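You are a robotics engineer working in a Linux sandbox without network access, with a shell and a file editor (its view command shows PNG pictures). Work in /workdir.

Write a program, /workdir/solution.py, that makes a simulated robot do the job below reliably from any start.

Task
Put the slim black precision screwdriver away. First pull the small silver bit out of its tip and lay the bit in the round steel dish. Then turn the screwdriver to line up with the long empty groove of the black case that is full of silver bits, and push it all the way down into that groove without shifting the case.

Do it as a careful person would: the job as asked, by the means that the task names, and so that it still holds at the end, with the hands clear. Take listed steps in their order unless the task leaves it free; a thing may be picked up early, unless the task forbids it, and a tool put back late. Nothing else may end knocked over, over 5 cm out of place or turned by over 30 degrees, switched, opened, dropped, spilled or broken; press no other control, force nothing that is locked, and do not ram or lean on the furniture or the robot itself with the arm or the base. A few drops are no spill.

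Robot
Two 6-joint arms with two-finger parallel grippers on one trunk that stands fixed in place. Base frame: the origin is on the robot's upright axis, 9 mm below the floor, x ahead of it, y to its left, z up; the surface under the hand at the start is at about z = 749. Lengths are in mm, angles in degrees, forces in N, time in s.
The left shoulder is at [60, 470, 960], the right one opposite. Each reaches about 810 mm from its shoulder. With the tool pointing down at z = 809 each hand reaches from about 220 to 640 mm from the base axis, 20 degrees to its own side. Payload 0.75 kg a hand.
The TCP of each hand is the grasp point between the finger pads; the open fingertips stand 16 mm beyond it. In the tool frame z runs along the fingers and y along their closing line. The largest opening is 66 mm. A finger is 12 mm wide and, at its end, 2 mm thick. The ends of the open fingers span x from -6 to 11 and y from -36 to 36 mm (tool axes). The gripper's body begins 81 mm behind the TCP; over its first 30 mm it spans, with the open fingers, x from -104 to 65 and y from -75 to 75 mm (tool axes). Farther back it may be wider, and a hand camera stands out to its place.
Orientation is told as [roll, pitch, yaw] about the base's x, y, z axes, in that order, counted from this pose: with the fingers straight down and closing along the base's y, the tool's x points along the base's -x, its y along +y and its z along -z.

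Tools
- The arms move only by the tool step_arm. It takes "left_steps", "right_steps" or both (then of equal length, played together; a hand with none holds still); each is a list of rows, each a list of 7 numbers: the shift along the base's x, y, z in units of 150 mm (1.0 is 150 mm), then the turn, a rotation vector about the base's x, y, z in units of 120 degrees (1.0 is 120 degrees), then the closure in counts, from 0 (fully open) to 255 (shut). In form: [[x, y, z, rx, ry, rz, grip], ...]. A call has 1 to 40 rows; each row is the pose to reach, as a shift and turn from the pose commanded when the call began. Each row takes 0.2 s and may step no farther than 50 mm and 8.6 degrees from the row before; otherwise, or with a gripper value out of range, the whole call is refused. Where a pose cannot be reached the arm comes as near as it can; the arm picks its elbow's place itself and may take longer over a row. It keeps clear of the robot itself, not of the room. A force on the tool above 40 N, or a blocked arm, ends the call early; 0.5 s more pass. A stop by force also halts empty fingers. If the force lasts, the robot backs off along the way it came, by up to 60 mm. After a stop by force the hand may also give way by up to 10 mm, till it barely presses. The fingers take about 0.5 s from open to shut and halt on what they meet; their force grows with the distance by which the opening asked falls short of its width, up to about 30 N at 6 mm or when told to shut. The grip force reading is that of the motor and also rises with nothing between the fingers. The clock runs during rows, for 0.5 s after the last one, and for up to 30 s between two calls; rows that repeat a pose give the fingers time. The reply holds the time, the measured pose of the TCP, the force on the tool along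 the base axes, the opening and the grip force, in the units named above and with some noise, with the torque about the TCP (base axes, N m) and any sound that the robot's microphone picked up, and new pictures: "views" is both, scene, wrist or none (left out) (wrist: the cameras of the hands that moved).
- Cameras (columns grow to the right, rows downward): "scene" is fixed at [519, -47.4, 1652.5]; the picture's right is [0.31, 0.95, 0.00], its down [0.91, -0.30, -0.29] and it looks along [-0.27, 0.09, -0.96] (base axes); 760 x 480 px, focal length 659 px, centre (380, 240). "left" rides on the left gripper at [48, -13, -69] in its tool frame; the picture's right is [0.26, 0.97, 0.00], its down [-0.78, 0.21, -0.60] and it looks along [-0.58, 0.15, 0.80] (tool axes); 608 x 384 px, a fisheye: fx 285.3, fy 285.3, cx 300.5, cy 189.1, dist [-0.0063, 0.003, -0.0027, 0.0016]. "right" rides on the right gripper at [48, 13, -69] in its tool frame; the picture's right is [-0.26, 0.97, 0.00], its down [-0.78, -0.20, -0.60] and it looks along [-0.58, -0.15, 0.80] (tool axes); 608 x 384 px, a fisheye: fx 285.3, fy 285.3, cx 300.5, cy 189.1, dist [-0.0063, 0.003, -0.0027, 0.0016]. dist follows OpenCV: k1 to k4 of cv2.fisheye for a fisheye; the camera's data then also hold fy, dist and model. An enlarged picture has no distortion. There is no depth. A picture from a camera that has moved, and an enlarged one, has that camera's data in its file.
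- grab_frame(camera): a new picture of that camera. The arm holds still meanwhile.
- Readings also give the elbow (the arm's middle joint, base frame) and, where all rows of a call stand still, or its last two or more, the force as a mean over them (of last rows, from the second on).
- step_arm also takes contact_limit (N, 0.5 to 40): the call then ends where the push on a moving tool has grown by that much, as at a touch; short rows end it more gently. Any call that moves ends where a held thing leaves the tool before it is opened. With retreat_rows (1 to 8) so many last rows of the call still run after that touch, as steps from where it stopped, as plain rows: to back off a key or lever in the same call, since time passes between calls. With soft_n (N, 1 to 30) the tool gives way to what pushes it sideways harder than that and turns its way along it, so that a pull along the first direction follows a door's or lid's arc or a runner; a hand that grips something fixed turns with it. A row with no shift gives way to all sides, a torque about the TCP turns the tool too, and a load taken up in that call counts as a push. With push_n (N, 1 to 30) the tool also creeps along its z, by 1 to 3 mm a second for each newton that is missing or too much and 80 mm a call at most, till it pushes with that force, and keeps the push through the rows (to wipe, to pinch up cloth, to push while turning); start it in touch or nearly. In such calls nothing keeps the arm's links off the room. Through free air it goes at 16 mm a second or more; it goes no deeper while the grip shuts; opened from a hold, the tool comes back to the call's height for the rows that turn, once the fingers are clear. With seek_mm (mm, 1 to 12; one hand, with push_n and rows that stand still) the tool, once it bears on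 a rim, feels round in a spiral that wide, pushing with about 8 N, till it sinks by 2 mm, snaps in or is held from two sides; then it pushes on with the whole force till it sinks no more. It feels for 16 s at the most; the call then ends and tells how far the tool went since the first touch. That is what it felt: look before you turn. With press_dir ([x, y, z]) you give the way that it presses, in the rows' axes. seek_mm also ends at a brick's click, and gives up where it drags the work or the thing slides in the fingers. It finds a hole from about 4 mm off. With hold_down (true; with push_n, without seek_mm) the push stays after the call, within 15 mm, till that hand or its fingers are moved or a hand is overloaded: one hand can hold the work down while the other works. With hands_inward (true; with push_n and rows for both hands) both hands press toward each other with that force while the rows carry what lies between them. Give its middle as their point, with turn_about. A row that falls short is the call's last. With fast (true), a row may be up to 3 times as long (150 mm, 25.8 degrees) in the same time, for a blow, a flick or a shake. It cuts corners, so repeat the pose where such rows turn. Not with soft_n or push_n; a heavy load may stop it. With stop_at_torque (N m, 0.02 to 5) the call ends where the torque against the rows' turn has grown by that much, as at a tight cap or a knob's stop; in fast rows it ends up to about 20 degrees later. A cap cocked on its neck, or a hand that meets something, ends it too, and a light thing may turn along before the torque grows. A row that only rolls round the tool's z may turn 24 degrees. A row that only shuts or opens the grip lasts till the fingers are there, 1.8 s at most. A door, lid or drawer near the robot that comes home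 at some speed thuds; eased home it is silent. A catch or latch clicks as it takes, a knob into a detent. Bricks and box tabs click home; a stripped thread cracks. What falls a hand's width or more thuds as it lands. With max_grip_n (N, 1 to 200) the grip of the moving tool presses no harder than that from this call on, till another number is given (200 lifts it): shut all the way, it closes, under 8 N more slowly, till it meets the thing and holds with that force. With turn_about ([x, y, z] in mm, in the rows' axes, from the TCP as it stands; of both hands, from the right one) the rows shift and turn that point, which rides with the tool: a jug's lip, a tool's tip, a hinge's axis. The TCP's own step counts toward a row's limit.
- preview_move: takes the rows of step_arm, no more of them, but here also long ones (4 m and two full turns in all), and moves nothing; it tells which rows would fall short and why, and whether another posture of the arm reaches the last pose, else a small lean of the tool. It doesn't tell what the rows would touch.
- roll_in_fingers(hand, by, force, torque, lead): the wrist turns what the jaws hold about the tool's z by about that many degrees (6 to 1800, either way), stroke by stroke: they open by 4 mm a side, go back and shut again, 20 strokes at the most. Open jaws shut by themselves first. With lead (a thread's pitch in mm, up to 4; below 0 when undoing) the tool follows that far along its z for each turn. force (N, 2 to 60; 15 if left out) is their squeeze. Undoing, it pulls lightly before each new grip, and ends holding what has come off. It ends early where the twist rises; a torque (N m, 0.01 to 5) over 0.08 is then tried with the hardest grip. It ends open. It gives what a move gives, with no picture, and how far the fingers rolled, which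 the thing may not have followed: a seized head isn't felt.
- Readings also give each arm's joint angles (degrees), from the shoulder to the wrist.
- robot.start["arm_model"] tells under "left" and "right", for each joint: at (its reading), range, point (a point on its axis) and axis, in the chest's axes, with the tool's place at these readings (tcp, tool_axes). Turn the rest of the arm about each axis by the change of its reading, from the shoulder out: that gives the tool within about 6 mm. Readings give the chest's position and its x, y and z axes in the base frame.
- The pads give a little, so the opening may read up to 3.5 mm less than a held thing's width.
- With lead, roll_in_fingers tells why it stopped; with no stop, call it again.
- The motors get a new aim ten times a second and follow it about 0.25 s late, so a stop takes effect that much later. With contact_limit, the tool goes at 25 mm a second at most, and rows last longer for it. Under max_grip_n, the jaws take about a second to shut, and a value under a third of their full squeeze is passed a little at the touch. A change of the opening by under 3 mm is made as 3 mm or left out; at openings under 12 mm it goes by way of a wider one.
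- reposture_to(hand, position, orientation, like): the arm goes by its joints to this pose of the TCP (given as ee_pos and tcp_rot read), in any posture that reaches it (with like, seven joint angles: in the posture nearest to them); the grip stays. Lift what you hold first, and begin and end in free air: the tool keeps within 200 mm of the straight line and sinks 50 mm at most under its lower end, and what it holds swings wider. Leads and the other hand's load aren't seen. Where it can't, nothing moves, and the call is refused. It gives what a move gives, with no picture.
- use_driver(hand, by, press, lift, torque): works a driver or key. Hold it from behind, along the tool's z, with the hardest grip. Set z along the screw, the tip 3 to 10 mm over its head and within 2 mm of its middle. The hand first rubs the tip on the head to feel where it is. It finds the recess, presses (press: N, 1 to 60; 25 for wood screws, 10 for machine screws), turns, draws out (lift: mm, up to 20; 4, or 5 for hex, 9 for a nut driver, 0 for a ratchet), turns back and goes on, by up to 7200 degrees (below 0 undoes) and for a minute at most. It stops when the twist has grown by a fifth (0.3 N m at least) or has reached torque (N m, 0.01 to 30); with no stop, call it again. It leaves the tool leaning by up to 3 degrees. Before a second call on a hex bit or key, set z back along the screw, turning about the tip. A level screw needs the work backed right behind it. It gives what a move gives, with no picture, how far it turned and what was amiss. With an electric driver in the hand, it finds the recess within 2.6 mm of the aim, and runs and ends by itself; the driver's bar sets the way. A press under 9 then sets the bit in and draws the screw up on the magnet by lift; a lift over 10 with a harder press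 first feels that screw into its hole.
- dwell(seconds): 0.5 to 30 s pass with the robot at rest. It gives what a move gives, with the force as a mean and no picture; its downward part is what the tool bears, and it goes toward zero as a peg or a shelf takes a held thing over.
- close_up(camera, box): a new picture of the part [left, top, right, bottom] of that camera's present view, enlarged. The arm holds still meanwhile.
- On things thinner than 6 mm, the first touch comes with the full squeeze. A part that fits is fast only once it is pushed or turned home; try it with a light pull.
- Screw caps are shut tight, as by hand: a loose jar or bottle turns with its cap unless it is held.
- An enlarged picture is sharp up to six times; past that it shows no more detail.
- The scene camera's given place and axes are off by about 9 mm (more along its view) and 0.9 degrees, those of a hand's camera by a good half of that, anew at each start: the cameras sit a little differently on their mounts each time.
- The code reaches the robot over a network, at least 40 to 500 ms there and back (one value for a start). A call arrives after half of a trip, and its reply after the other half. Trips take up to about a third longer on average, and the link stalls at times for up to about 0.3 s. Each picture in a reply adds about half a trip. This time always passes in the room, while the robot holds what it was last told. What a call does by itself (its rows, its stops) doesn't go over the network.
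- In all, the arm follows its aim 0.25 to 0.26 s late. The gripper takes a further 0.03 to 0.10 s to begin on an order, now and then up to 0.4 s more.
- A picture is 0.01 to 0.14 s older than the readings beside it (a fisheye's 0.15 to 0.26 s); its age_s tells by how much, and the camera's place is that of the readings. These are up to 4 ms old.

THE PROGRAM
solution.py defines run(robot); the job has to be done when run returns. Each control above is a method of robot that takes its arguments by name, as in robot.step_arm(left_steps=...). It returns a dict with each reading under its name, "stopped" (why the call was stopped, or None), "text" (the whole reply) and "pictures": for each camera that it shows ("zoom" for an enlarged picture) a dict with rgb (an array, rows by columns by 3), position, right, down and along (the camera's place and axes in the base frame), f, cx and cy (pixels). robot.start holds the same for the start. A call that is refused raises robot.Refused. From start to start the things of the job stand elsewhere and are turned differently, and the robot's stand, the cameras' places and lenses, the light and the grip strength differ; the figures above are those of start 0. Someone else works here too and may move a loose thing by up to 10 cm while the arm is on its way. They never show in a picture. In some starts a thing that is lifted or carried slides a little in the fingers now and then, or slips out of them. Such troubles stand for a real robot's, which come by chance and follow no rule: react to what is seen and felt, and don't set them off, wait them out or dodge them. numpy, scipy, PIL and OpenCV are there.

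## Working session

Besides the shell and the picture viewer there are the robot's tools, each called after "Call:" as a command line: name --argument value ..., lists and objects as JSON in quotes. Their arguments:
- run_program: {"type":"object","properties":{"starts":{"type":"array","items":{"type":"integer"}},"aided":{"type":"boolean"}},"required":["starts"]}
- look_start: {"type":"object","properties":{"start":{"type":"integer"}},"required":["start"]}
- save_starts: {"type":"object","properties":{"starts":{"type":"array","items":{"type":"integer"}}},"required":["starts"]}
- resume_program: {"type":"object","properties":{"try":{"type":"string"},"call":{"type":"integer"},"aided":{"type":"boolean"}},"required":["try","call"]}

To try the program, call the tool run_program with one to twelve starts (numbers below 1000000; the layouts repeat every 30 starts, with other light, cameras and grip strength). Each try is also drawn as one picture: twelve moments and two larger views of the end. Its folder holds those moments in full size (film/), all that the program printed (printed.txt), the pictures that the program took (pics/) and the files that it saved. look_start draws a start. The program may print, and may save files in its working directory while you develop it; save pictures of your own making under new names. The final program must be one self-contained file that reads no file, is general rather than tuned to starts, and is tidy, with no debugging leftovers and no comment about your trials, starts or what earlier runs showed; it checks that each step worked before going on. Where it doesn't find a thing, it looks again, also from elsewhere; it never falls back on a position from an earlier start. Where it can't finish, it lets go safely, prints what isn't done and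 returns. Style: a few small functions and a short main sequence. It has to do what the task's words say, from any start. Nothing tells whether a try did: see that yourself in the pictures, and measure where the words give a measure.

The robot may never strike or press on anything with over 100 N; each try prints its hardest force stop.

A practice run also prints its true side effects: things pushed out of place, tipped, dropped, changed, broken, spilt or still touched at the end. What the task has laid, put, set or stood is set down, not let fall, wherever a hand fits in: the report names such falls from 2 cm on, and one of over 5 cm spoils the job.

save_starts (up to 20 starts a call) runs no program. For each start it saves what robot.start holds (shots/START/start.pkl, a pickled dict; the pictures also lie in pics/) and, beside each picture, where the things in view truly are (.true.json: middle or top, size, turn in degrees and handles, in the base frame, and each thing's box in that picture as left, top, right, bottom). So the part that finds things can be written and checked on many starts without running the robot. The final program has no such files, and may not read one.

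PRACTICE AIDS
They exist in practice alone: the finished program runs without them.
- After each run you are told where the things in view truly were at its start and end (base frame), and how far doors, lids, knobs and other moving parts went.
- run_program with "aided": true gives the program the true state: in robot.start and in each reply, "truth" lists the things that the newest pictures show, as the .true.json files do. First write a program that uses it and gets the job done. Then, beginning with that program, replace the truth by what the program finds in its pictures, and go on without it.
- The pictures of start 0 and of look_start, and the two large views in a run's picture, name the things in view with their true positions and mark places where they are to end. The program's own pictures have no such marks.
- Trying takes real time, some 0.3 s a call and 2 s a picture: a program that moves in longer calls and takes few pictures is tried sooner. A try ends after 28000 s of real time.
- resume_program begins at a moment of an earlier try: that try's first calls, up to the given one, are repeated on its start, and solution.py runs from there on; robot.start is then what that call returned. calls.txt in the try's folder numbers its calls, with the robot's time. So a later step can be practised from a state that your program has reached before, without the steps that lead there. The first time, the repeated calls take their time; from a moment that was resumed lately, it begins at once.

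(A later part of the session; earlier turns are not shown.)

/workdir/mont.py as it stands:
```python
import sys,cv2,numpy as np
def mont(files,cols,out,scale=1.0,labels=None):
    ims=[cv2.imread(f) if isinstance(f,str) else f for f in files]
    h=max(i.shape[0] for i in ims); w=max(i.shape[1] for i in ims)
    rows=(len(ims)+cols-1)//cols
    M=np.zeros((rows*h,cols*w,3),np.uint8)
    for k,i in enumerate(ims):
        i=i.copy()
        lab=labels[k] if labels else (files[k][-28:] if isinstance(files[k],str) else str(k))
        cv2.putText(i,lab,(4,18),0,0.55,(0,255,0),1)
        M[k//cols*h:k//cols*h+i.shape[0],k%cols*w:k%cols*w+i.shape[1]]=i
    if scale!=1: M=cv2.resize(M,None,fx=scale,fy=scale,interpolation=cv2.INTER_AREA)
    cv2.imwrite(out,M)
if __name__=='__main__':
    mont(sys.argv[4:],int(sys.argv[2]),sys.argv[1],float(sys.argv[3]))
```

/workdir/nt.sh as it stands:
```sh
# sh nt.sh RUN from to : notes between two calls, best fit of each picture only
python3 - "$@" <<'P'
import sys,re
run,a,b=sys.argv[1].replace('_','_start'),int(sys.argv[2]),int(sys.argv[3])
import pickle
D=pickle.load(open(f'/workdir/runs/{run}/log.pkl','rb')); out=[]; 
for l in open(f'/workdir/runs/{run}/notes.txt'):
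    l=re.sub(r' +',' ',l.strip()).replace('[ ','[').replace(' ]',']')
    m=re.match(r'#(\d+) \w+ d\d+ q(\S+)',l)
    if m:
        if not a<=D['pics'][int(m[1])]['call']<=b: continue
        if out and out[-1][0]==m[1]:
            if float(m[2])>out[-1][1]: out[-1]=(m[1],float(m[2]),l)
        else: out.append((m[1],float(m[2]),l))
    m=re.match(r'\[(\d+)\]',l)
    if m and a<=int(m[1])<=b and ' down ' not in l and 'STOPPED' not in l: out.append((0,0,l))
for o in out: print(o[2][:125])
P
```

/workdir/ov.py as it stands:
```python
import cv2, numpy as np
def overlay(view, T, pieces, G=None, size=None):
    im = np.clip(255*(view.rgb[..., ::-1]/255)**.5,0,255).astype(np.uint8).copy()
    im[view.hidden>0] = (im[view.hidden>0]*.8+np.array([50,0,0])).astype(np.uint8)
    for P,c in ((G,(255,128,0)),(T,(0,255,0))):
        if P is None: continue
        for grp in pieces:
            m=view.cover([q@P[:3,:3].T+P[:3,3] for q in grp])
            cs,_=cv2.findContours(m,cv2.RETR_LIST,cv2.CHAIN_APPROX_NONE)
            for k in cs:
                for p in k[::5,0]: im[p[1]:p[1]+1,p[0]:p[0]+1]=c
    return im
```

```bash
cd /workdir && cat part1.py
```

```text
"""Puts the precision screwdriver away: its bit into the steel dish, itself into the case's groove.

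The right hand holds the screwdriver and the left hand takes the bit. The joints' readings are some
millimetres and degrees off, so each hand finds its own fingertips and its target in its own camera
and closes the gap between them. Lengths are in mm, angles in degrees, poses are 4 x 4 matrices.
"""
from collections import namedtuple
from contextlib import suppress
from functools import partial
from itertools import product, takewhile

import cv2
import numpy as np
from numpy.linalg import inv, norm
from scipy.ndimage import gaussian_filter1d, map_coordinates
from scipy.spatial.transform import Rotation


class Trouble(Exception):
    """A step did not work."""


# ---------------------------------------------------------------- geometry

UP = np.array([0., 0., 1.])
DOWN = np.diag([-1., 1., -1.])      # tool axes with the fingers straight down


def rot(axes, angles):
    return Rotation.from_euler(axes, angles, degrees=True).as_matrix()


def pose(R=np.eye(3), p=(0, 0, 0)):
    T = np.eye(4)
    T[:3, :3], T[:3, 3] = R, p
    return T


def shift(x=0., y=0., z=0.):
    return pose(p=(x, y, z))


def moved(T, by):
    return shift(*by) @ T


def apply(T, points):
    return np.asarray(points, float) @ T[:3, :3].T + T[:3, 3]


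def turned(vector):
    return Rotation.from_rotvec(vector, degrees=True).as_matrix()


def turn_between(A, B):
    return Rotation.from_matrix(B[:3, :3] @ A[:3, :3].T).as_rotvec(degrees=True)


def heading(T):
    return np.degrees(np.arctan2(T[1, 0], T[0, 0]))


def upright(T):
    """The same place and x axis, rolled so that y is level."""
    slope = -np.degrees(np.arcsin(T[2, 0]))
    return pose(rot('ZY', [heading(T), slope]), T[:3, 3])


def level(T, z):
    return pose(rot('z', heading(T)), (*T[:2, 3], z))


def apart(A, B):
    return norm((A - B)[:3, 3])


def pitched(angle):
    """Tool axes pointing down and, by this angle, away from the side of the hand's camera."""
    return pose(rot('y', -angle) @ DOWN)


# ---------------------------------------------------------------- shapes, each a list of convex pieces

def lathe(profile):
    a = np.linspace(0, 2 * np.pi, 20, endpoint=False)
    rings = [np.c_[np.full(20, x), r * np.cos(a), r * np.sin(a)] for x, r in profile]
    return [np.vstack(pair) for pair in zip(rings, rings[1:])]


def slab(half_x, half_y, radius, heights, x=0.):
    a = np.linspace(0, np.pi / 2, 8)
    corner = np.c_[half_x - radius + radius * np.cos(a), half_y - radius + radius * np.sin(a)]
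    rim = np.vstack([corner * s for s in ((1, 1), (-1, 1), (-1, -1), (1, -1))]) + (x, 0)
    return [np.vstack([np.c_[rim, np.full(32, z)] for z in heights])]


def fingers(gap, sections):
    """Both fingers, from the middle between their tips; a section is (z, x from, x to, thickness)."""
    return [np.array([(x, side * (gap / 2 + y), z) for z, x0, x1, t in sections
                      for x in (x0, x1) for y in (0, t)]) for side in (-1, 1)]


def placed(T, pieces):
    return [apply(T, piece) for piece in pieces]


FINGER_END = [(0, -5, 5, 1.5), (-30, -8.8, 11.5, 14.2)]
FINGER_ROOT = [(-28, -18, 12, 20), (-46, -18, 12, 20)]
WHOLE_FINGER = [(0, -5, 5, 1.5), (-70, -16, 23, 40)]

# Screwdriver: x runs along it from its middle to the socket. Case: x runs from the groove to the bits.
SOCKET, BIT_OUT, DRIVER_RADIUS = 54., 12., 6.
GROOVE_X, CASE_HEIGHT = -35.8, 20.
DISH_FLOOR, DISH_HEIGHT, DISH_RADIUS = 14., 29., 52.
CASE_TOP = slab(53, 65, 7, [CASE_HEIGHT - 2.5, CASE_HEIGHT - 2])
GROOVE = slab(7.6, 61, 5, [CASE_HEIGHT], GROOVE_X)

# `origin` and `seen_at` are heights over the table; a fit worse than `least_fit` is not believed.
Thing = namedtuple('Thing', 'name shape origin seen_at least_fit')
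DRIVER = Thing('screwdriver', lathe([(-52.6, 6.5), (-42, 6.5), (-29, 5.6), (-19, 5.6), (-18, 5.95), (27.5, 5.95),
                                     (35, 3.85), (SOCKET, 3.72)]), 6., 6., .5)
DRIVER_CAP = lathe([(-54, 5.4), (-52.8, 5.9)])
DRIVER_END = lathe([(-54, 7), (-51, 7)])
DRIVER_CORE = lathe([(-52, 4.5), (-30, 4.5)])
DRIVER_HOLD = lathe([(-22, 8), (2, 8)])
SOCKET_RIM = lathe([(SOCKET - .1, 3.72), (SOCKET, 3.72)])
BIT = lathe([(SOCKET, 2.2), (SOCKET + 3, 2.2), (SOCKET + 4, 1.6), (SOCKET + BIT_OUT, 1.2)])
NO_ROLL = (1, 1, 1, .001, 1, 1)
FRONT = Thing('tip of the screwdriver', lathe([(0, 6), (SOCKET + BIT_OUT, 6)]), 6., 6., .62)
CASE = Thing('case', slab(53, 65, 7, [0, CASE_HEIGHT]), 0., 12., .68)
DISH = Thing('dish', slab(DISH_RADIUS, DISH_RADIUS, DISH_RADIUS, [DISH_HEIGHT]), 0., 22., .62)


def relief(points):
    """The height of the case and its bits under points given in its frame."""
    x, y = points[..., 0], abs(points[..., 1])
    return np.select([(abs(x - 14.5) < 32) & (y < 55), (abs(x - GROOVE_X) < 8) & (y < 60), (abs(x) < 53) & (y < 65)],
                     [35., 7., CASE_HEIGHT])


def resting(driver):
    """The pose in the case's frame at which a screwdriver over this place comes to rest."""
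    along, slopes = np.arange(-SOCKET, SOCKET), np.linspace(-.6, .6, 61)
    under = relief(apply(level(driver, 0), np.outer(along, (1, 0, 0)))) + np.where(along < 30, DRIVER_RADIUS, 4)
    heights = (under - np.outer(slopes, along)).max(1)
    lowest = np.argmin(heights - 6 * slopes)
    return level(driver, heights[lowest]) @ pose(rot('y', -np.degrees(np.arctan(slopes[lowest]))))


# ---------------------------------------------------------------- pictures

class View:
    """A picture with its camera. `hidden` marks what the hand itself covers."""

    def __init__(self, picture):
        self.rgb = picture['rgb'].astype(np.float32)
        self.f, self.centre = picture['f'], np.array([picture['cx'], picture['cy']]) - .5
        axes = np.array([picture['right'], picture['down'], picture['along']]).T
        self.pose = pose(Rotation.from_matrix(axes).as_matrix(), picture['position'])
        self.fisheye = picture.get('model') == 'fisheye'
        self.light = cv2.GaussianBlur(self.rgb[..., 0] - .25 * self.rgb[..., 2], (0, 0), .8)
        self.hidden = np.zeros(self.light.shape, np.uint8)
        if self.fisheye:
            rows, columns = np.indices(self.light.shape)
            self.hidden[np.hypot(columns - self.centre[0], rows - self.centre[1]) > self.f] = 1

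    def project(self, points):
        q = apply(inv(self.pose), points)
        if self.fisheye:
            r = norm(q[..., :2], axis=-1, keepdims=True) + 1e-9
            return q[..., :2] / r * np.arctan2(r, q[..., 2:]) * self.f + self.centre
        return q[..., :2] / np.maximum(q[..., 2:], 1) * self.f + self.centre

    def scale(self, point):
        """Pixels per mm at a point."""
        return self.f / norm(point - self.pose[:3, 3])

    def cover(self, pieces, grow=0):
        mask = np.zeros(self.light.shape, np.uint8)
        for piece in pieces:
            corners = np.clip(self.project(piece), -5e3, 5e3).round().astype(np.int32)
            cv2.fillConvexPoly(mask, cv2.convexHull(corners), 1)
        return cv2.dilate(mask, np.ones((2 * grow + 1, 2 * grow + 1), np.uint8))

    def sample(self, points):
        """The colours at a grid of points, and whether each point is in plain sight."""
        u, v = np.moveaxis(self.project(points).astype(np.float32), -1, 0)
        hidden = cv2.remap(self.hidden, u, v, cv2.INTER_NEAREST, borderValue=1)
        return cv2.remap(self.rgb, u, v, cv2.INTER_LINEAR), hidden == 0


def outline(view, T, pieces, hidden):
    """Visible points on a shape's outline, in its own frame, with their outward normals in the picture."""
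    points, normals = [], []
    for piece in pieces:
        uv = view.project(apply(T, piece))
        depth = apply(inv(view.pose) @ T, piece)[:, 2]
        a = cv2.convexHull(uv.astype(np.float32), returnPoints=False)[:, 0]
        b = np.roll(a, -1)
        lengths = norm(uv[b] - uv[a], axis=1) + 1e-9
        ends = np.cumsum(lengths)
        at = np.arange(2, ends[-1], max(4, ends[-1] / 800))
        k = np.searchsorted(ends, at)
        a, b, t = a[k], b[k], 1 - (ends[k] - at) / lengths[k]
        t = t * depth[a] / (t * depth[a] + (1 - t) * depth[b])
        points.append(piece[a] + t[:, None] * (piece[b] - piece[a]))
        normals.append((uv[b] - uv[a])[:, ::-1] * (1, -1) / lengths[k, None])
    points, normals = np.vstack(points), np.vstack(normals)
    u, v = (view.project(apply(T, points)) + 2.5 * normals).round().astype(int).T
    keep = (u > 4) & (v > 4) & (u < hidden.shape[1] - 5) & (v < hidden.shape[0] - 5)
    keep[keep] = (hidden | view.cover(placed(T, pieces)))[v[keep], u[keep]] == 0
    return points[keep], normals[keep]


def find_edges(image, uv, normals, reach):
    """For each point the sharpest step from dark to light along its normal, and that step's contrast."""
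    steps = np.arange(-reach - 8, reach + 8.01, .5)
    u, v = np.moveaxis(uv[:, None] + steps[:, None] * normals[:, None], -1, 0)
    lines = np.dstack([map_coordinates(channel, [v, u], order=1, mode='nearest') for channel in cv2.split(image)])
    sharp, soft = (2 * gaussian_filter1d(lines, width, 1, order=1, mode='nearest') for width in (1.5, 8))
    size = np.sqrt((sharp ** 2).mean(2)) + 1e-6
    rise = (size - np.sqrt((soft ** 2).mean(2))) * (1 + sharp.mean(2) / size) / 2
    brightness = np.maximum(np.roll(lines.mean(2), 5, axis=1), 0) + 15
    score = rise / np.sqrt(brightness) * np.exp(-.5 * (steps / (1.2 * reach)) ** 2)
    rows, k = np.arange(len(uv)), score[:, 16:-16].argmax(1) + 16
    k += rise[rows[:, None], k[:, None] + np.arange(-2, 3)].argmax(1) - 2
    before, peak, after = (rise[rows, k + i] for i in (-1, 0, 1))
    fine = np.clip((after - before) / (2 * np.maximum(2 * peak - before - after, 1e-6)), -1, 1)
    return uv + (steps[k] + .5 * fine)[:, None] * normals, peak / brightness[rows, k]


# A dark shape in an image; `hidden` gives, for a pose, the mask of where its outline cannot be seen.
Part = namedtuple('Part', 'pieces image least_contrast hidden', defaults=[lambda T: 0])


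def rough_fit(view, guess, parts, doubt, blur):
    """Of many small shifts and turns of the guess, the one whose outlines best follow the picture's slopes."""
    outlines = []
    for part in parts:
        points, normals = outline(view, guess, part.pieces, view.hidden | part.hidden(guess))
        smooth = cv2.GaussianBlur(np.log(np.atleast_3d(part.image).mean(2).clip(0) + 20), (0, 0), blur)
        slope = np.dstack(np.gradient(smooth)[::-1]) * blur * (1 - view.hidden[..., None])
        every = len(points) // 70 + 1
        outlines.append((points[::every], normals[::every], np.pad(slope, ((1, 1), (1, 1), (0, 0)))))
    chance = np.random.default_rng(0)
    tries = chance.uniform(-1, 1, (4000, 6)) * doubt * (1.7, 1.7, 1.7, .7, .7, 1)
    for spread in (.3, .2, .1, 0):
        score = 0
        for points, normals, slope in outlines:
            offsets = tries[:, None, :3] + np.cross(np.radians(tries[:, None, 3:]), points)
            uv = view.project(apply(guess, points + offsets))
            u, v = np.moveaxis(np.clip(uv + 1.5, 0, np.array(slope.shape[1::-1]) - 1).astype(int), -1, 0)
            score += np.tanh(5 * (slope[v, u] * normals).sum(2)).sum(1)
        leaders = tries[np.argsort(-score * (1 - .02 * ((tries / doubt) ** 2).sum(1)))[:30]]
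        tries = np.tile(leaders, (30, 1)) + chance.normal(0, spread, (900, 6)) * doubt
    return leaders[0]


def fit(view, guess, parts, doubt, slack=.3, rough=True):
    """Moves a pose till the outlines of its parts lie on the picture's edges.

    `doubt` is how far the guess may be off along and about its axes. Returns the pose and, for each
    part, the share of its outline that lies within `slack` of an edge.
    """
    def at(x):
        return guess @ pose(turned(x[3:]), x[:3])

    def misses(x):
        return ((view.project(apply(at(x), points)) - edges) * normals).sum(1)

    pixels, stiffness = view.scale(guess[:3, 3]), np.diag(1 / np.square(doubt))
    reach = np.clip(max(doubt[:3]) * pixels / (3 if rough else 6), 6, 40)
    x = rough_fit(view, guess, parts, doubt, reach / 3) if rough else np.zeros(6)
    for reach in [*np.geomspace(reach, 4, 6), 4, 4]:
        found = []
        for number, part in enumerate(parts):
            points, normals = outline(view, at(x), part.pieces, view.hidden | part.hidden(at(x)))
            if len(points) < (1 if number else 15):
                return guess, np.zeros(len(parts))
            edges, contrast = find_edges(part.image, view.project(apply(at(x), points)), normals, round(reach))
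            found.append((points, normals, edges, contrast > part.least_contrast, np.full(len(points), number)))
        points, normals, edges, clear, numbers = map(np.concatenate, zip(*found))
        for _ in range(5):
            miss = misses(x)
            slopes = np.array([(misses(x + .01 * step) - miss) / .01 for step in np.eye(6)])
            scale = max(.8, reach / 4)
            weights = clear / (1 + (miss / scale) ** 2) / (2.5 * scale) ** 2
            x = x - np.linalg.solve(slopes * weights @ slopes.T + stiffness, slopes @ (weights * miss) + stiffness @ x)
    good = clear & (abs(misses(x)) < max(1.6, slack * pixels))
    return at(x), np.array([good[numbers == number].mean() for number in range(len(parts))])


def without_glints(image, size):
    """The picture without bright specks narrower than so many pixels."""
    size = int(np.clip(size, 2, 14)) | 1
    return cv2.morphologyEx(image, cv2.MORPH_OPEN, np.ones((size, size), np.uint8))


def greyness(rgb):
    return 1 - (rgb[..., 0] - rgb[..., 2]) / (rgb[..., 0] + rgb[..., 2] + 30)


def colourfulness(view):
    return np.clip(1 - greyness(cv2.GaussianBlur(view.rgb, (0, 0), 1.2)), 0, .25) * 400


def cap_edge(view):
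    """Seen from behind, the screwdriver's black body ends at the near edge of its silver cap."""
    return Part(DRIVER_CAP, 255 - cv2.GaussianBlur(view.rgb, (0, 0), .8), .015,
                lambda T: 1 - view.cover(placed(T, DRIVER_CORE)))


def driver_body(view, guess, covered):
    image = without_glints(cv2.GaussianBlur(view.rgb, (0, 0), .8), 1.5 * view.scale(guess[:3, 3]))
    return Part(DRIVER.shape, image, .015, lambda T: view.cover(placed(T, covered), 2))


def fit_driver(view, guess, doubt):
    behind = apply(inv(guess), view.pose[:3, 3])[0] < -60
    parts = [driver_body(view, guess, DRIVER_END), cap_edge(view)] if behind else [driver_body(view, guess, [])]
    T, shares = fit(view, guess, parts, np.multiply(doubt, NO_ROLL))
    return upright(T), .8 * shares[0] + .2 * shares[-1]


def fit_driver_front(view, guess, doubt):
    body = driver_body(view, guess, DRIVER_HOLD + BIT)
    rim = Part(SOCKET_RIM, body.image, .015, lambda T: view.cover(placed(T, DRIVER.shape + BIT)))
    T, shares = fit(view, guess, [body, rim, rim], np.multiply(doubt, NO_ROLL))
    return upright(T), .85 * shares[0] + .15 * shares[1]


def fit_dish(view, guess, doubt):
    """By its rim, which unlike the edge of its floor has wood around it."""
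    rim = Part(DISH.shape, colourfulness(view), .015)
    T, shares = fit(view, guess, [rim], np.minimum(doubt, (99, 99, 99, 1, 1, 1)), 2)
    around, seen = view.sample(apply(T, np.multiply(DISH.shape, (1.1, 1.1, 1))))
    wood = np.sum(seen & (greyness(around) < .78)) / max(seen.sum(), 1)
    return T, shares[0] * min(2 * wood, 1)


def fit_case(view, guess, doubt, litter=()):
    """By its grey top and what lies on it, since the walls mirror the table; the groove tells which way round it is."""
    top = Part([*CASE_TOP, *litter], cv2.erode(cv2.medianBlur(colourfulness(view), 5), None), .035)
    groove = Part(GROOVE, cv2.GaussianBlur(view.rgb.mean(2), (0, 0), 1.2), .008,
                  lambda T: view.cover(placed(T, litter), 2))
    T, top_share = fit(view, guess, [top], doubt, .8)
    _, groove_share = fit(view, T, [groove], (.7, .7, .3, .1, .1, .2), .8, rough=False)
    return T, (top_share[0] * groove_share[0]) ** .5


def fit_thing(view, thing, guess, doubt):
    """The thing's pose in a close picture, `doubt` mm or so from the guess, and how well it fits, from 0 to 1."""
    fitters = {DRIVER.name: fit_driver, FRONT.name: fit_driver_front, DISH.name: fit_dish,
               CASE.name: partial(fit_case, litter=thing.shape[1:])}
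    return fitters[thing.name](view, guess, (doubt, doubt, doubt, min(doubt / 3, 4), min(doubt / 3, 4), doubt / 2))


def best(results):
    return max(results, key=lambda result: result[1])


def socket_empty(view, guess):
    """Without the bit, the socket's mouth is a black hole."""
    driver, quality = fit_thing(view, FRONT, guess, 3)
    y, z = np.mgrid[-1:1.1:.5, -1:1.1:.5]
    mouth, _ = view.sample(apply(driver, np.dstack([0 * y + SOCKET, y, z])))
    return quality > FRONT.least_fit and np.median(mouth) < .12 * np.median(view.rgb)


def disc(size):
    return cv2.getStructuringElement(cv2.MORPH_ELLIPSE, (size, size))


def lying_bit(view, place, reach, on_wood):
    """The bit near a place, seen as a small, long patch of sharp edges on a plain ground; None if there is none."""
    y, x = np.mgrid[-reach - 15:reach + 15:1 / 3, -reach - 15:reach + 15:1 / 3]
    rgb, seen = view.sample(np.dstack([x, y, 0 * x]) + place)
    fine, coarse = (cv2.GaussianBlur(np.log(rgb + 40) - .5 * np.log(300 - rgb), (0, 0), width) for width in (1, 2))
    sharpness, warmth = norm(fine - coarse, axis=2), 1 - greyness(cv2.GaussianBlur(rgb, (0, 0), 2))
    foreign = ~seen | on_wood & (warmth < .6 * np.percentile(warmth, 80))
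    ground = cv2.dilate(cv2.erode(np.uint8(foreign), disc(31)), disc(49)) == 0
    for least in np.maximum(np.geomspace(.25, .09, 7), 5 * np.median(sharpness)):
        sharp = cv2.morphologyEx(np.uint8(ground & (sharpness > least)), cv2.MORPH_CLOSE, disc(7))
        for patch in cv2.findContours(sharp, cv2.RETR_LIST, cv2.CHAIN_APPROX_SIMPLE)[0]:
            patch = np.float32(patch) / 3 - reach - 15
            (u, v), (a, b), angle = cv2.minAreaRect(patch)
            away = np.hypot(x - u, y - v)
            shortest = 16 if ground[away < 8].all() else 9
            if shortest < max(a, b) < 27 and 4.5 < min(a, b) < 10 and cv2.contourArea(patch) > .45 * a * b:
                around = ground & (abs(away - 19) < 5)
                plain = np.sum(sharpness[around] < .05) / (around.sum() + 500)
                note('   #%d bit' % view.n, np.array([u, v, a, b, angle]), float(least), cv2.contourArea(patch) / a / b, plain)
                if np.hypot(u, v) < reach and plain > (.75 if on_wood else .5):
                    return pose(rot('z', angle + 90 * (b > a)), place + (u, v, 0))


def driver_by_case(before, after):
    """The screwdriver's pose from the change between two pictures, all in the case's frame; None if it is not there."""
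    y, x = np.mgrid[-170:170:.5, -170:170:.5]
    points = np.dstack([x, y, 0 * x + CASE_HEIGHT])
    old, new = (cv2.GaussianBlur(view.sample(points)[0], (0, 0), 1.5) for view in (before, after))
    lighter = np.log((new[..., 0] + 10) / (old[..., 0] + 10))
    lighter -= np.median(lighter)
    greyer = np.log((1.1 - greyness(old)).clip(.05) / (1.1 - greyness(new)).clip(.05))
    changed = (greyer - lighter > .8) & (relief(points) == 0) | (lighter > .25) & (abs(x) < 62) & (abs(y) < 72)
    changed = cv2.morphologyEx(np.uint8(changed), cv2.MORPH_OPEN, disc(7))
    changed = cv2.morphologyEx(changed, cv2.MORPH_CLOSE, disc(25))
    count, labels = cv2.connectedComponents(changed)
    for patch in sorted((points[labels == label] for label in range(1, count)), key=lambda patch: norm(patch.mean(0))):
        axis = np.linalg.eigh(np.cov(patch.T, bias=True))[1][:, -1]
        along = (patch - patch.mean(0)) @ axis
        if 75 < np.ptp(along) < 125 and len(patch) / 4 < 18 * np.ptp(along):
            to_middle = axis * (along.min() + along.max()) / 2
            middle, eye = patch.mean(0) + to_middle, after.pose[:3, 3]
            driver = pose(rot('z', np.degrees(np.arctan2(to_middle[1], to_middle[0]))), middle)
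            return resting(moved(driver, (eye - middle) * (resting(driver)[2, 3] - CASE_HEIGHT) / eye[2]))


# ---------------------------------------------------------------- the table from above

CELL = 1.5
PLAN_X, PLAN_Y = np.meshgrid(np.arange(160, 700, CELL), np.arange(-420, 560, CELL), indexing='ij')


def plan(view, z):
    """The picture laid flat at a height: what is in sight, and how light and how grey it is against the wood."""
    rgb, seen = view.sample(np.dstack([PLAN_X, PLAN_Y, np.full_like(PLAN_X, z)]))
    eye = view.pose[:3, 3]
    seen &= np.hypot(PLAN_X - eye[0], PLAN_Y - eye[1]) < 2.2 * (eye[2] - z)
    light, grey = rgb[..., 0] - .25 * rgb[..., 2], greyness(rgb)
    wood = seen & (grey < .82) & (light > 50)
    light /= np.median(light[wood]) if wood.any() else 255
    lit = seen & (light > .7)
    usual = np.median(grey[lit]) if lit.any() else .5
    return seen, light, np.clip((grey - usual) / (.93 - usual), 0, 1)


def average(image, angle, region):
    """The picture's mean over a region around each cell; `region` tests x and y in axes turned by the angle."""
    n = int(95 / CELL)
    inside = region(*np.tensordot(rot('z', -angle)[:2, :2], CELL * np.mgrid[-n:n + 1, -n:n + 1], 1))
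    return cv2.filter2D(image.astype(np.float32), -1, (inside / inside.sum()).astype(np.float32))


def likeness(view, thing, table):
    """For each turn and each cell of the plan, how much the picture looks like the thing there."""
    seen, light, grey = plan(view, table + thing.seen_at)
    turns = range(0, 180, 5)
    if thing is DRIVER:
        around = cv2.morphologyEx(cv2.GaussianBlur(light, (0, 0), 1), cv2.MORPH_CLOSE, np.ones((15, 15), np.uint8))
        like = np.clip((1 - light / np.maximum(around, .25)) * 1.6, 0, 1) * (around > .25) * seen
        busy = np.maximum(like, (light < .6) * grey) * seen
        return [average(like, a, lambda x, y: (abs(x) < 50) & (abs(y) < 4))
                - 1.2 * average(busy, a, lambda x, y: (abs(x) < 55) & (abs(abs(y) - 15) < 4))
                - .3 * average(busy, a, lambda x, y: (abs(abs(x) - 78) < 8) & (abs(y) < 6)) for a in turns]
    if thing is CASE:
        like = np.where(seen, np.clip((.62 - light) / .3, 0, 1), .4)
        return [average(like, a, lambda x, y: np.maximum(abs(x) - 53, abs(y) - 65) < -6)
                - average(like, a, lambda x, y: abs(np.maximum(abs(x) - 53, abs(y) - 65) - 12) < 5) for a in turns]
    like = np.where(seen, grey * np.clip(light * 4 - .6, 0, 1), .4)
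    return [average(like, 0, lambda x, y: np.hypot(x, y) < 42)
            - average(like, 0, lambda x, y: abs(np.hypot(x, y) - 60) < 5)]


def candidates(view, thing, table):
    """Rough poses where the picture looks most like the thing, the likeliest first."""
    scores = np.array(likeness(view, thing, table))
    peaks, found = scores.max(0), []
    while len(found) < (3 if view.fisheye else 10) and peaks.max() > .25:
        i, j = np.unravel_index(peaks.argmax(), peaks.shape)
        place = (PLAN_X[i, j], PLAN_Y[i, j], table + thing.origin)
        found.append(pose(rot('z', 5 * scores[:, i, j].argmax()), place))
        peaks[np.hypot(PLAN_X - place[0], PLAN_Y - place[1]) < 60] = 0
    return found


def bare_spot(view, table, driver):
    """A place within reach of both hands with much bare table around it; the screwdriver does not count."""
    seen, light, _ = plan(view, table)
    light = cv2.GaussianBlur(light, (0, 0), 1)
    rough = cv2.morphologyEx(light, cv2.MORPH_GRADIENT, np.ones((5, 5), np.uint8)) > .22
    along, across, _ = np.moveaxis(apply(inv(driver), np.dstack([PLAN_X, PLAN_Y, 0 * PLAN_X + table])), -1, 0)
    bare = seen & (light > .5) & ~rough | (abs(along) < 80) & (abs(across) < 20)
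    room = cv2.distanceTransform(bare.astype(np.uint8), cv2.DIST_L2, 5) * CELL
    score = np.minimum(room, 90) - .15 * np.hypot(PLAN_X - 340, PLAN_Y - 10)
    score[(np.hypot(PLAN_X - 60, abs(PLAN_Y) + 470) > 610) | (PLAN_X < 300)] = -np.inf
    i, j = np.unravel_index(score.argmax(), score.shape)
    return np.array([PLAN_X[i, j], PLAN_Y[i, j], table])
```

```bash
cd /workdir && cat dev.py; cat runs/053_start83/printed.txt; sh nt.sh 053_83 150 330 | grep -v '^#' | head -80
```

```text
# ---------------- development only
import pickle as _pickle, traceback as _tb
np.set_printoptions(precision=1, suppress=True, linewidth=170)
_LOG, _PICS, _CALLS = [], [], [0]
import builtins as _b, io as _io
_NOTES = _io.StringIO()
def _p(*a): _b.print(*a, file=_NOTES)
def print(*a): _b.print('[%d]' % _CALLS[0], *[str(x)[:900 if 'Traceback' in str(x) or 'File' in str(x) else 110] for x in a]); _p('[%d] PRINT' % _CALLS[0], *a)
def note(*a): _p('[%d]' % _CALLS[0], *[round(float(x), 2) if isinstance(x, float) else x for x in a])
def truth(robot, cam, seen=None):
    if 'truth' not in robot._r.start: return
    r = robot.grab_frame(camera=cam); ts = r.get('truth', [])
    g = [t for t in ts if t['name'] == 'bit case groove']; d = [t for t in ts if 'precision' in t['name']]
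    if g and d and cam != 'left':
        G = pose(rot('z', (g[0]['yaw'] - 90) % 180), g[0]['top'])
        t = apply(inv(G), d[0]['centre']) + (0, 0, 7)
        note('TRUE', t, d[0]['tilt'], 'groove', np.array(g[0]['top'][:2] + [g[0]['yaw']]), *(() if seen is None else ('seen-true', seen[:3, 3] + (0, 0, 28.5) - t)))
    else: note('TRUE', [(t['name'][:9], t.get('centre', t.get('top')), t.get('tilt')) for t in ts if 'precision' in t['name'] or 'dish' in t['name'] or ('bit' in t['name'] and 'case' not in t['name'] and t['size'][2] < 24 and t.get('tilt', 0) > 45)])
_init = View.__init__
def _view(self, picture):
    _init(self, picture); self.n = len(_PICS); _PICS.append(dict(pic=dict(picture), call=_CALLS[0]))
View.__init__ = _view
_fit_thing = fit_thing
def fit_thing(view, thing, guess, doubt, *a, **k):
    T, q = _fit_thing(view, thing, guess, doubt, *a, **k)
    _LOG.append(dict(n=view.n, hidden=np.packbits(view.hidden), thing=thing.name, guess=guess, doubt=doubt, T=T, q=q))
    if doubt not in (12, 15) or q > .6: _p('   #%d %s d%.0f q%.2f' % (view.n, thing.name[:5], doubt, q), T[:3, 3], (T - guess)[:3, 3], turn_between(guess, T))
    return T, q
_fit_driver = fit_driver
def fit_driver(view, guess, doubts, *a):
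    T, q = _fit_driver(view, guess, doubts, *a)
    if doubts[0] != doubts[1]: _LOG.append(dict(n=view.n, hidden=np.packbits(view.hidden), thing='screwdriver', guess=guess, doubt=doubts, T=T, q=q)); _p('   #%d in hand' % view.n)
    return T, q
class _Robot:
    def __init__(s, r):
        s._r = r
        if len(r.start.get('pictures', {})) < 3:
            s.start = dict(r.dwell(seconds=.5)); s.start['pictures'] = {c: r.grab_frame(camera=c)['pictures'][c] for c in ('scene', 'left', 'right')}
    def __getattr__(s, k):
        f = getattr(s._r, k)
        if k in ('start', 'Refused'): return f
        def g(**kw):
            r = f(**kw); _CALLS[0] += 1
            _LOG.append(dict(call=_CALLS[0], fn=k, kw=kw, r={a: b for a, b in r.items() if a != 'pictures'}))
            for l in r.get('text', '').split('\n'):
                if any(w in l for w in ('sound', 'heard', 'click', 'thud', 'microphone')): note('SOUND', l)
            if r.get('stopped'): note('STOPPED', r['stopped'])
            return r
        return g
_run = run
def run(robot):
    try: _run(_Robot(robot))
    except Exception: print(_tb.format_exc()[-900:])
    finally:
        for p in _PICS: p['pic']['rgb'] = cv2.imencode('.jpg', np.ascontiguousarray(p['pic']['rgb'][..., ::-1]), [cv2.IMWRITE_JPEG_QUALITY, 97, cv2.IMWRITE_JPEG_SAMPLING_FACTOR, cv2.IMWRITE_JPEG_SAMPLING_FACTOR_444])[1]
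        open('notes.txt', 'w').write(_NOTES.getvalue())
        _pickle.dump(dict(log=_LOG, pics=_PICS), open('log.pkl', 'wb'))

[63] pull_bit: the left arm was stopped: stopped in row 4 (left hand): the held thing left the tool; the commanded 
[193] stow_driver: forced drop 1 0.49
[297] stow_driver: the screwdriver has shifted in the fingers
[155] at pinch [57.6 -1.1 -4.4] want [58.5 0. -4.5]
[156] SOUND heard: pop
[156] pinched 3.1
[158] pulled 3.1 [85.5 0.2 -2.1]
[158] == done pull_bit
[178] in dish 3.1 [0.2 -0.5 -3.]
[182] #50 bit [-43.6 29.4 16.3 5.1 52.6] 0.21 0.45 0.76
[182] #50 bit [-44.2 28.3 18.7 5.7 53.1] 0.18 0.61 0.77
[182] #50 bit [0.9 -4.2 6.4 21.3 4.9] 0.18 0.66 0.95
[182] == done lay_bit
[188] held q 0.86 0.95 11.4 [-5.6 0.1 -6.1] [-6. -0.1 -6.] [-0.2 -0.5 -0.4]
[191] TRUE [52. -1. 53.] 89 groove [379. -34. 170.]
[193] PRINT stow_driver: forced drop 1 0.49
[198] by case (array([-35.8, 40.4, 22.7]), 92, np.float64(0.18))
[199] TRUE [41.8 -0.8 22.] 81 groove [379. -34. 170.]
[199] rescue hold left [37. 0. -20.] [0. 0. 180.]
[266] at grasp [-7.8 -0.6 -4.] want [-8. 0. -3.9] [4. 6. 8.9]
[271] held q 0.7 0.95 11.4 [-8.3 0.2 -3.9] [-6.2 -0.1 -5.6] [0.1 -0.9 0.3]
[276] TRUE [-28.5 -62.9 48.] 90 groove [318. -7. 173.] seen-true [17.2 63.2 -0.5]
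[277] resurvey
[296] TRUE [-0. 0. 38.] 91 groove [318. -7. 173.] seen-true [0.5 0.6 -1.1]
[297] held q 0.43 0.24 11.2 [-5.6 -0.1 -5.6] [-2.4 1. -7.3] [2.6 -2.7 0.1]
[297] PRINT stow_driver: the screwdriver has shifted in the fingers
[302] held q 0.76 0.95 11.2 [-4.9 0. -5.7] [-5. -0.2 -4.8] [-0.1 -1.7 -0.4]
[306] TRUE [-11.8 -2.5 47.] 90 groove [318. -7. 173.] seen-true [-1. 0.9 -1.]
[311] TRUE [1.1 -0.9 38.] 90 groove [318. -7. 173.] seen-true [-1.1 0.2 -0.7]
[312] held q 1.0 0.31 11.2 [-6. -0.2 -4.8] [-5. 0.7 -7.4] [2.2 -1.1 -0.3]
[316] TRUE [0.1 -1. 30.] 90 groove [318. -7. 173.] seen-true [0.4 0.4 -1.9]
[318] TRUE [-1.7 -2.2 13.] 91 groove [318. -7. 173.]
[323] lean [0. 0. 0.] 531.7
```

```bash
cd /workdir && sh nt.sh 053_83 198 245; python3 fr.py 053_83 left 214 240; cat sh2.py; cat fr.py
```

```text
[198] by case (array([-35.8, 40.4, 22.7]), 92, np.float64(0.18))
[199] TRUE [41.8 -0.8 22.] 81 groove [379. -34. 170.]
[199] rescue hold left [37. 0. -20.] [0. 0. 180.]
#57 case d12 q0.89 [414.8 -44.7 733.8] [-1.1 3.9 -1.8] [-2.4 1. 0.4]
#62 case d12 q0.90 [415.2 -57.9 736.6] [0.4 -13.2 1.] [-2.4 0.5 -0.1]
#63 case d7 q0.85 [416.1 -54.7 738.9] [0.9 3.2 2.2] [-0.1 0.1 0.]
#64 case d6 q0.84 [418.2 -55.5 736.4] [2.2 -0.9 1.2] [-1.3 -1.5 1.]
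215 [388.5  14.2 865.8] [ -1.9  -0.8 -97.1] F [ 4.1 -3.7  6. ] [-0.3  1.  -2.8]
216 [387.2  38.1 817.5] [ -1.4  -1.6 -97.6] F [ 15.2 -20.   -4.6] [  2.4  18.9 -25.2]
217 [388.5  36.  829.8] [ -0.7  -2.3 -97.7] F [ 4.2 -5.  -6.6] [ 0.8 -3.7 15.7]
218 [388.8  34.8 832. ] [ -0.5  -2.4 -97.2] F [-1.7  4.  -7.6] [ 0.5 -1.1  0.8]
220 [389.9  38.1 796. ] [ -0.8  -2.4 -97.7] F [ 2.8 -5.2  5.3] [ -3.4   9.6 -60.7]
221 [390.   38.3 796.4] [ -0.7  -2.3 -97.2] F [ 0.1  0.6 -7.9] [ 3.4 -8.  27.4]
222 [389.2  36.2 799.1] [ -0.5  -2.7 -97.5] F [ 5.8 -6.7 -6.9] [-0.9 -0.7  0.7]
224 [389.9  33.4 765.5] [  0.8  -3.2 -96.7] F [ 2.3 -0.6  4.2] [ -2.5   2.3 -58.8]
225 [390.8  32.5 765.6] [  1.   -3.6 -96.4] F [-6.6  7.5 -2.6] [ 7.5 -7.2 17.4]
226 [391.1  31.8 767. ] [  0.8  -3.7 -96.4] F [-11.5  13.9   1.5] [ -3.5   3.3 -11.2]
227 [388.7  32.7 762.9] [  0.8  -3.6 -96.4] F [ 4.6 -5.   4.7] [-4.9  3.1 -7.4]
228 [387.8  34.4 759.8] [  0.8  -3.6 -96.4] F [ 3.8 -5.8  2.9] [ 1.3  2.8 -3. ]
229 [388.4  34.4 759.5] [  0.8  -3.7 -96.5] F [-2.8  4.   5.8] [ 0.9 -1.2 -0.7]
230 [387.   35.3 754.7] [  0.8  -4.  -96.4] F [-2.   2.3  3.7] [-3.8  2.6 -5.2]
231 [386.5  37.4 751.9] [  0.8  -3.5 -96.6] F [ 0.6 -0.4  5.6] [-0.1  1.7 -3. ]
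232 [386.7  37.3 751.4] [  0.9  -3.5 -96.5] F [ 8.1 -9.1  7.8] [-1.4  0.8 -2.9]
233 [386.8  37.4 751.4] [  1.2  -3.8 -96.5] F [  9.7 -12.2  12.1] [-0.8  1.2 -3. ]
234 [383.3  36.6 752.2] [  1.   -3.7 -96.6] F [-7.1  8.8  0.3] [ 5.7 -7.4 20.3]
235 [384.8  33.9 802.7] [  1.2  -4.1 -96.2] F [ 7.6 -9.8 -6.9] [-0.3 -5.6 61.2]
236 [304.3 124.5 807.5] [ -0.3 -10.6 -99.6] F [  9.1 -11.9  -6.3] [-81.4  95.6  -7. ]
237 [309.1 120.9 755.1] [ -0.7 -10.4 -99.7] F [-8.3  8.4  7.9] [  4.2  -4.5 -66.8]
238 [312.2 117.  761.4] [ -0.1 -10.4 -99.8] F [ 0.4  0.6 -8.8] [ 5.4 -8.8 22.2]
239 [308.7 120.3 756.1] [ -0.8  -9.8 -99.3] F [ 3.6 -3.1  6.5] [-10.7  14.2 -25.8]
240 [309.5 120.2 754.4] [ -0.3 -10.1 -99.8] F [ 3.4 -2.4  7.4] [ 0.7  0.1 -2.2]
# python3 sh2.py RUN cols scale n n n ...   (pictures by number, with the best fit drawn)
import sys,pickle,glob
exec(open('part1.py').read())
from ld import load
from ov import overlay
from mont import mont
ims=[];lab=[];D=None
for a in sys.argv[3:]:
    if '_' in a: run=a; D=load(a.replace('_','_start') if 'start' not in a else a); continue
    for n in (range(int(a.split('-')[0]),int(a.split('-')[1])+1) if '-' in a else [int(a)]):
        if n>=len(D['pics']): continue
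        v=View(D['pics'][n]['pic']); F=[e for e in D['log'] if e.get('n')==n]
        if F:
            e=max(F,key=lambda e:e['q']); v.hidden=np.unpackbits(e['hidden'])[:v.hidden.size].reshape(v.hidden.shape)
            th={'screwdriver':[DRIVER.shape],'front':[DRIVER.shape],'case':[CASE.shape,GROOVE,CASE_TOP],'dish':[DISH.shape]}.get(e['thing'],[])
            ims.append(overlay(v,e['T'],th)); lab.append('%s #%d q%.2f'%(run[-3:],n,e['q']))
        else: ims.append(overlay(v,None,[])); lab.append('%s #%d'%(run[-3:],n))
S=int(float(sys.argv[2]))
out=[]
for i in ims:
    k=S/max(i.shape[:2]); out.append(cv2.resize(i,None,fx=k,fy=k,interpolation=cv2.INTER_AREA))
mont(out,int(sys.argv[1]),'v/a.png',1,lab)
import sys,pickle,numpy as np
np.set_printoptions(precision=1,suppress=True,linewidth=170)
D=pickle.load(open('runs/%s/log.pkl'%sys.argv[1].replace('_','_start'),'rb')); h=sys.argv[2]
for e in D['log']:
    if 'call' in e and int(sys.argv[3])<=e['call']<=int(sys.argv[4]) and h+'_ee_pos' in e['r']:
        r=e['r']; rows=e['kw'].get(h+'_steps')
        print(e['call'],np.array(r[h+'_ee_pos']),np.array(r[h+'_tcp_rot']),'F',np.array(r[h+'_wrist_force']), None if rows is None else np.array(rows[-1][:3])*150)
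```

```bash
cd /workdir && for s in 81 82 84 85 86; do echo "== $s"; cat runs/053_start$s/printed.txt | head -5; grep -E 'TRUE|resurvey|by case|felt|pushed|rescue' runs/053_start$s/notes.txt | sed 's/  */ /g' | head -14; done
```

```text
== 81
[168] stow_driver: forced drop 1 0.99
[174] stow_driver: the screwdriver has fallen into the groove
[166] TRUE [-5.4 0.3 58. ] 88 groove [ 368. -130. 161.]
[173] by case (array([-34.4, -3.8, 13. ]), 90, np.float64(0.0))
[174] TRUE [-4.1 -0.4 13. ] 91 groove [ 368. -130. 161.]
[199] felt [-35.5 1.3 19.1] [ 7.1 9.8 13.1]
[200] TRUE [-4.1 -0.4 13. ] 91 groove [ 368. -130. 161.]
[201] pushed [-35.3 2.2 19.7] [ 3.9 4.8 22.2]
[203] TRUE [-4.1 -0.4 13. ] 91 groove [ 368. -129. 161.]
== 82
[155] stow_driver: forced drop 1 0.98
[161] stow_driver: the screwdriver has fallen into the groove
[153] TRUE [-5. -0.8 56. ] 90 groove [339. -90. 160.]
[160] by case (array([-37. , -6.6, 18.4]), 90, np.float64(-0.14))
[161] TRUE [-6.7 0.8 14. ] 91 groove [339. -90. 160.]
[180] felt [-35.5 0.6 19.9] [ 7.7 7.6 16.7]
[181] TRUE [-5.7 1.1 14. ] 91 groove [339. -90. 160.]
[182] pushed [-35.4 1.1 20.8] [ 5.9 7.2 24.5]
[184] TRUE [-5.7 1.1 14. ] 91 groove [339. -90. 160.]
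== 84
[136] stow_driver: forced drop 1 0.74
[178] stow_driver: the left hand missed the screwdriver
[220] stow_driver: the left hand missed the screwdriver
[260] stow_driver: the left hand missed the screwdriver
[302] stow_driver: the left hand missed the screwdriver
[134] TRUE [29.1 3.1 52. ] 91 groove [349. -74. 166.]
[141] by case (array([-36.3, 28. , 20. ]), 89, np.float64(0.12))
[142] TRUE [28.9 0.5 20. ] 84 groove [350. -74. 165.]
[142] rescue hold left [43.8 -0. -4.7] [ 0. 15. 0.]
[183] by case (array([-37.4, 27.2, 20. ]), 89, np.float64(0.12))
[184] TRUE [28.6 1.5 20. ] 84 groove [349. -74. 165.]
[184] rescue hold left [43.8 0. -4.7] [-0. 15. 0.]
[225] by case (array([-37.7, 27.2, 20. ]), 89, np.float64(0.12))
[226] TRUE [28.4 1.4 20. ] 84 groove [348. -74. 167.]
[226] rescue hold left [47.6 0. -6. ] [ 0. 0. -0.]
[265] by case (array([-37.6, 27. , 19.9]), 89, np.float64(0.12))
[266] TRUE [28.2 1.9 20. ] 84 groove [343. -73. 168.]
[266] rescue hold left [47.6 -0. -6. ] [ 0. 0. -0.]
[307] by case (array([-36.8, 27. , 19.9]), 88, np.float64(0.12))
== 85
[60] pull_bit: the right arm was stopped: stopped in row 14 (right hand): the held thing left the tool; the command
[136] stow_driver: forced drop 1 0.89
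[142] stow_driver: the screwdriver has fallen into the groove
[195] stow_driver: an end of the screwdriver lay on the rim
[64] by case None
[65] TRUE [146.6 98. 6. ] 91 groove [ 397. -177. 159.]
[134] TRUE [ 7.8 1.9 55. ] 89 groove [ 397. -177. 159.]
[141] by case (array([-36.4, 4.9, 13. ]), 89, np.float64(0.0))
[142] TRUE [ 7.6 -0.4 19. ] 85 groove [ 397. -177. 160.]
[166] felt [-33.1 3. 25.8] [ 7.6 6.1 13. ]
[167] TRUE [ 8.9 -1. 18. ] 85 groove [ 397. -177. 160.]
[168] pushed [-31.9 3.7 25.2] [ 5.3 4.2 19.3]
[170] TRUE [10.2 -1.4 19. ] 85 groove [ 397. -177. 159.]
[221] felt [-36.2 1.1 20. ] [ 6.8 6.4 15.1]
[222] TRUE [ 7. -1.6 13. ] 91 groove [ 397. -177. 159.]
[223] pushed [-36.2 1.7 20.8] [ 5. 5.1 22.6]
[225] TRUE [ 6.7 -0.7 14. ] 91 groove [ 398. -177. 159.]
== 86
[155] stow_driver: forced drop 1 0.79
[161] stow_driver: the screwdriver has fallen into the groove
[202] stow_driver: the right hand does not reach far enough
[254] stow_driver: the right hand does not reach far enough
[297] stow_driver: the right hand does not reach far enough
[153] TRUE [16. 1.5 50. ] 89 groove [400. -59. 171.]
[160] by case (array([-35.4, 12.8, 19.2]), 89, np.float64(0.1))
[161] TRUE [15.3 -0.6 19. ] 85 groove [400. -59. 171.]
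[183] felt [-32.6 6.6 25.8] [ 3. -0.2 9.1]
[184] TRUE [16.4 -1.4 19. ] 85 groove [400. -59. 171.]
[185] pushed [-31.5 11.5 25.1] [ 7. 7.1 13.6]
[187] TRUE [19.4 -1. 19. ] 84 groove [401. -58. 171.]
[236] felt [-33.1 1.7 25.6] [-5. -6.7 10.8]
[237] TRUE [19.4 -1. 19. ] 84 groove [401. -58. 171.]
[238] pushed [-32.9 2.1 24.9] [ 9.7 11.3 14.8]
[240] TRUE [17.3 -0.3 19. ] 85 groove [401. -57. 171.]
[279] felt [-33.7 3.3 26.2] [13.7 15. 4.7]
[280] TRUE [17.3 -0.3 19. ] 85 groove [401. -57. 171.]
[281] pushed [-33.6 3.5 25.4] [12.7 13.2 10. ]
```

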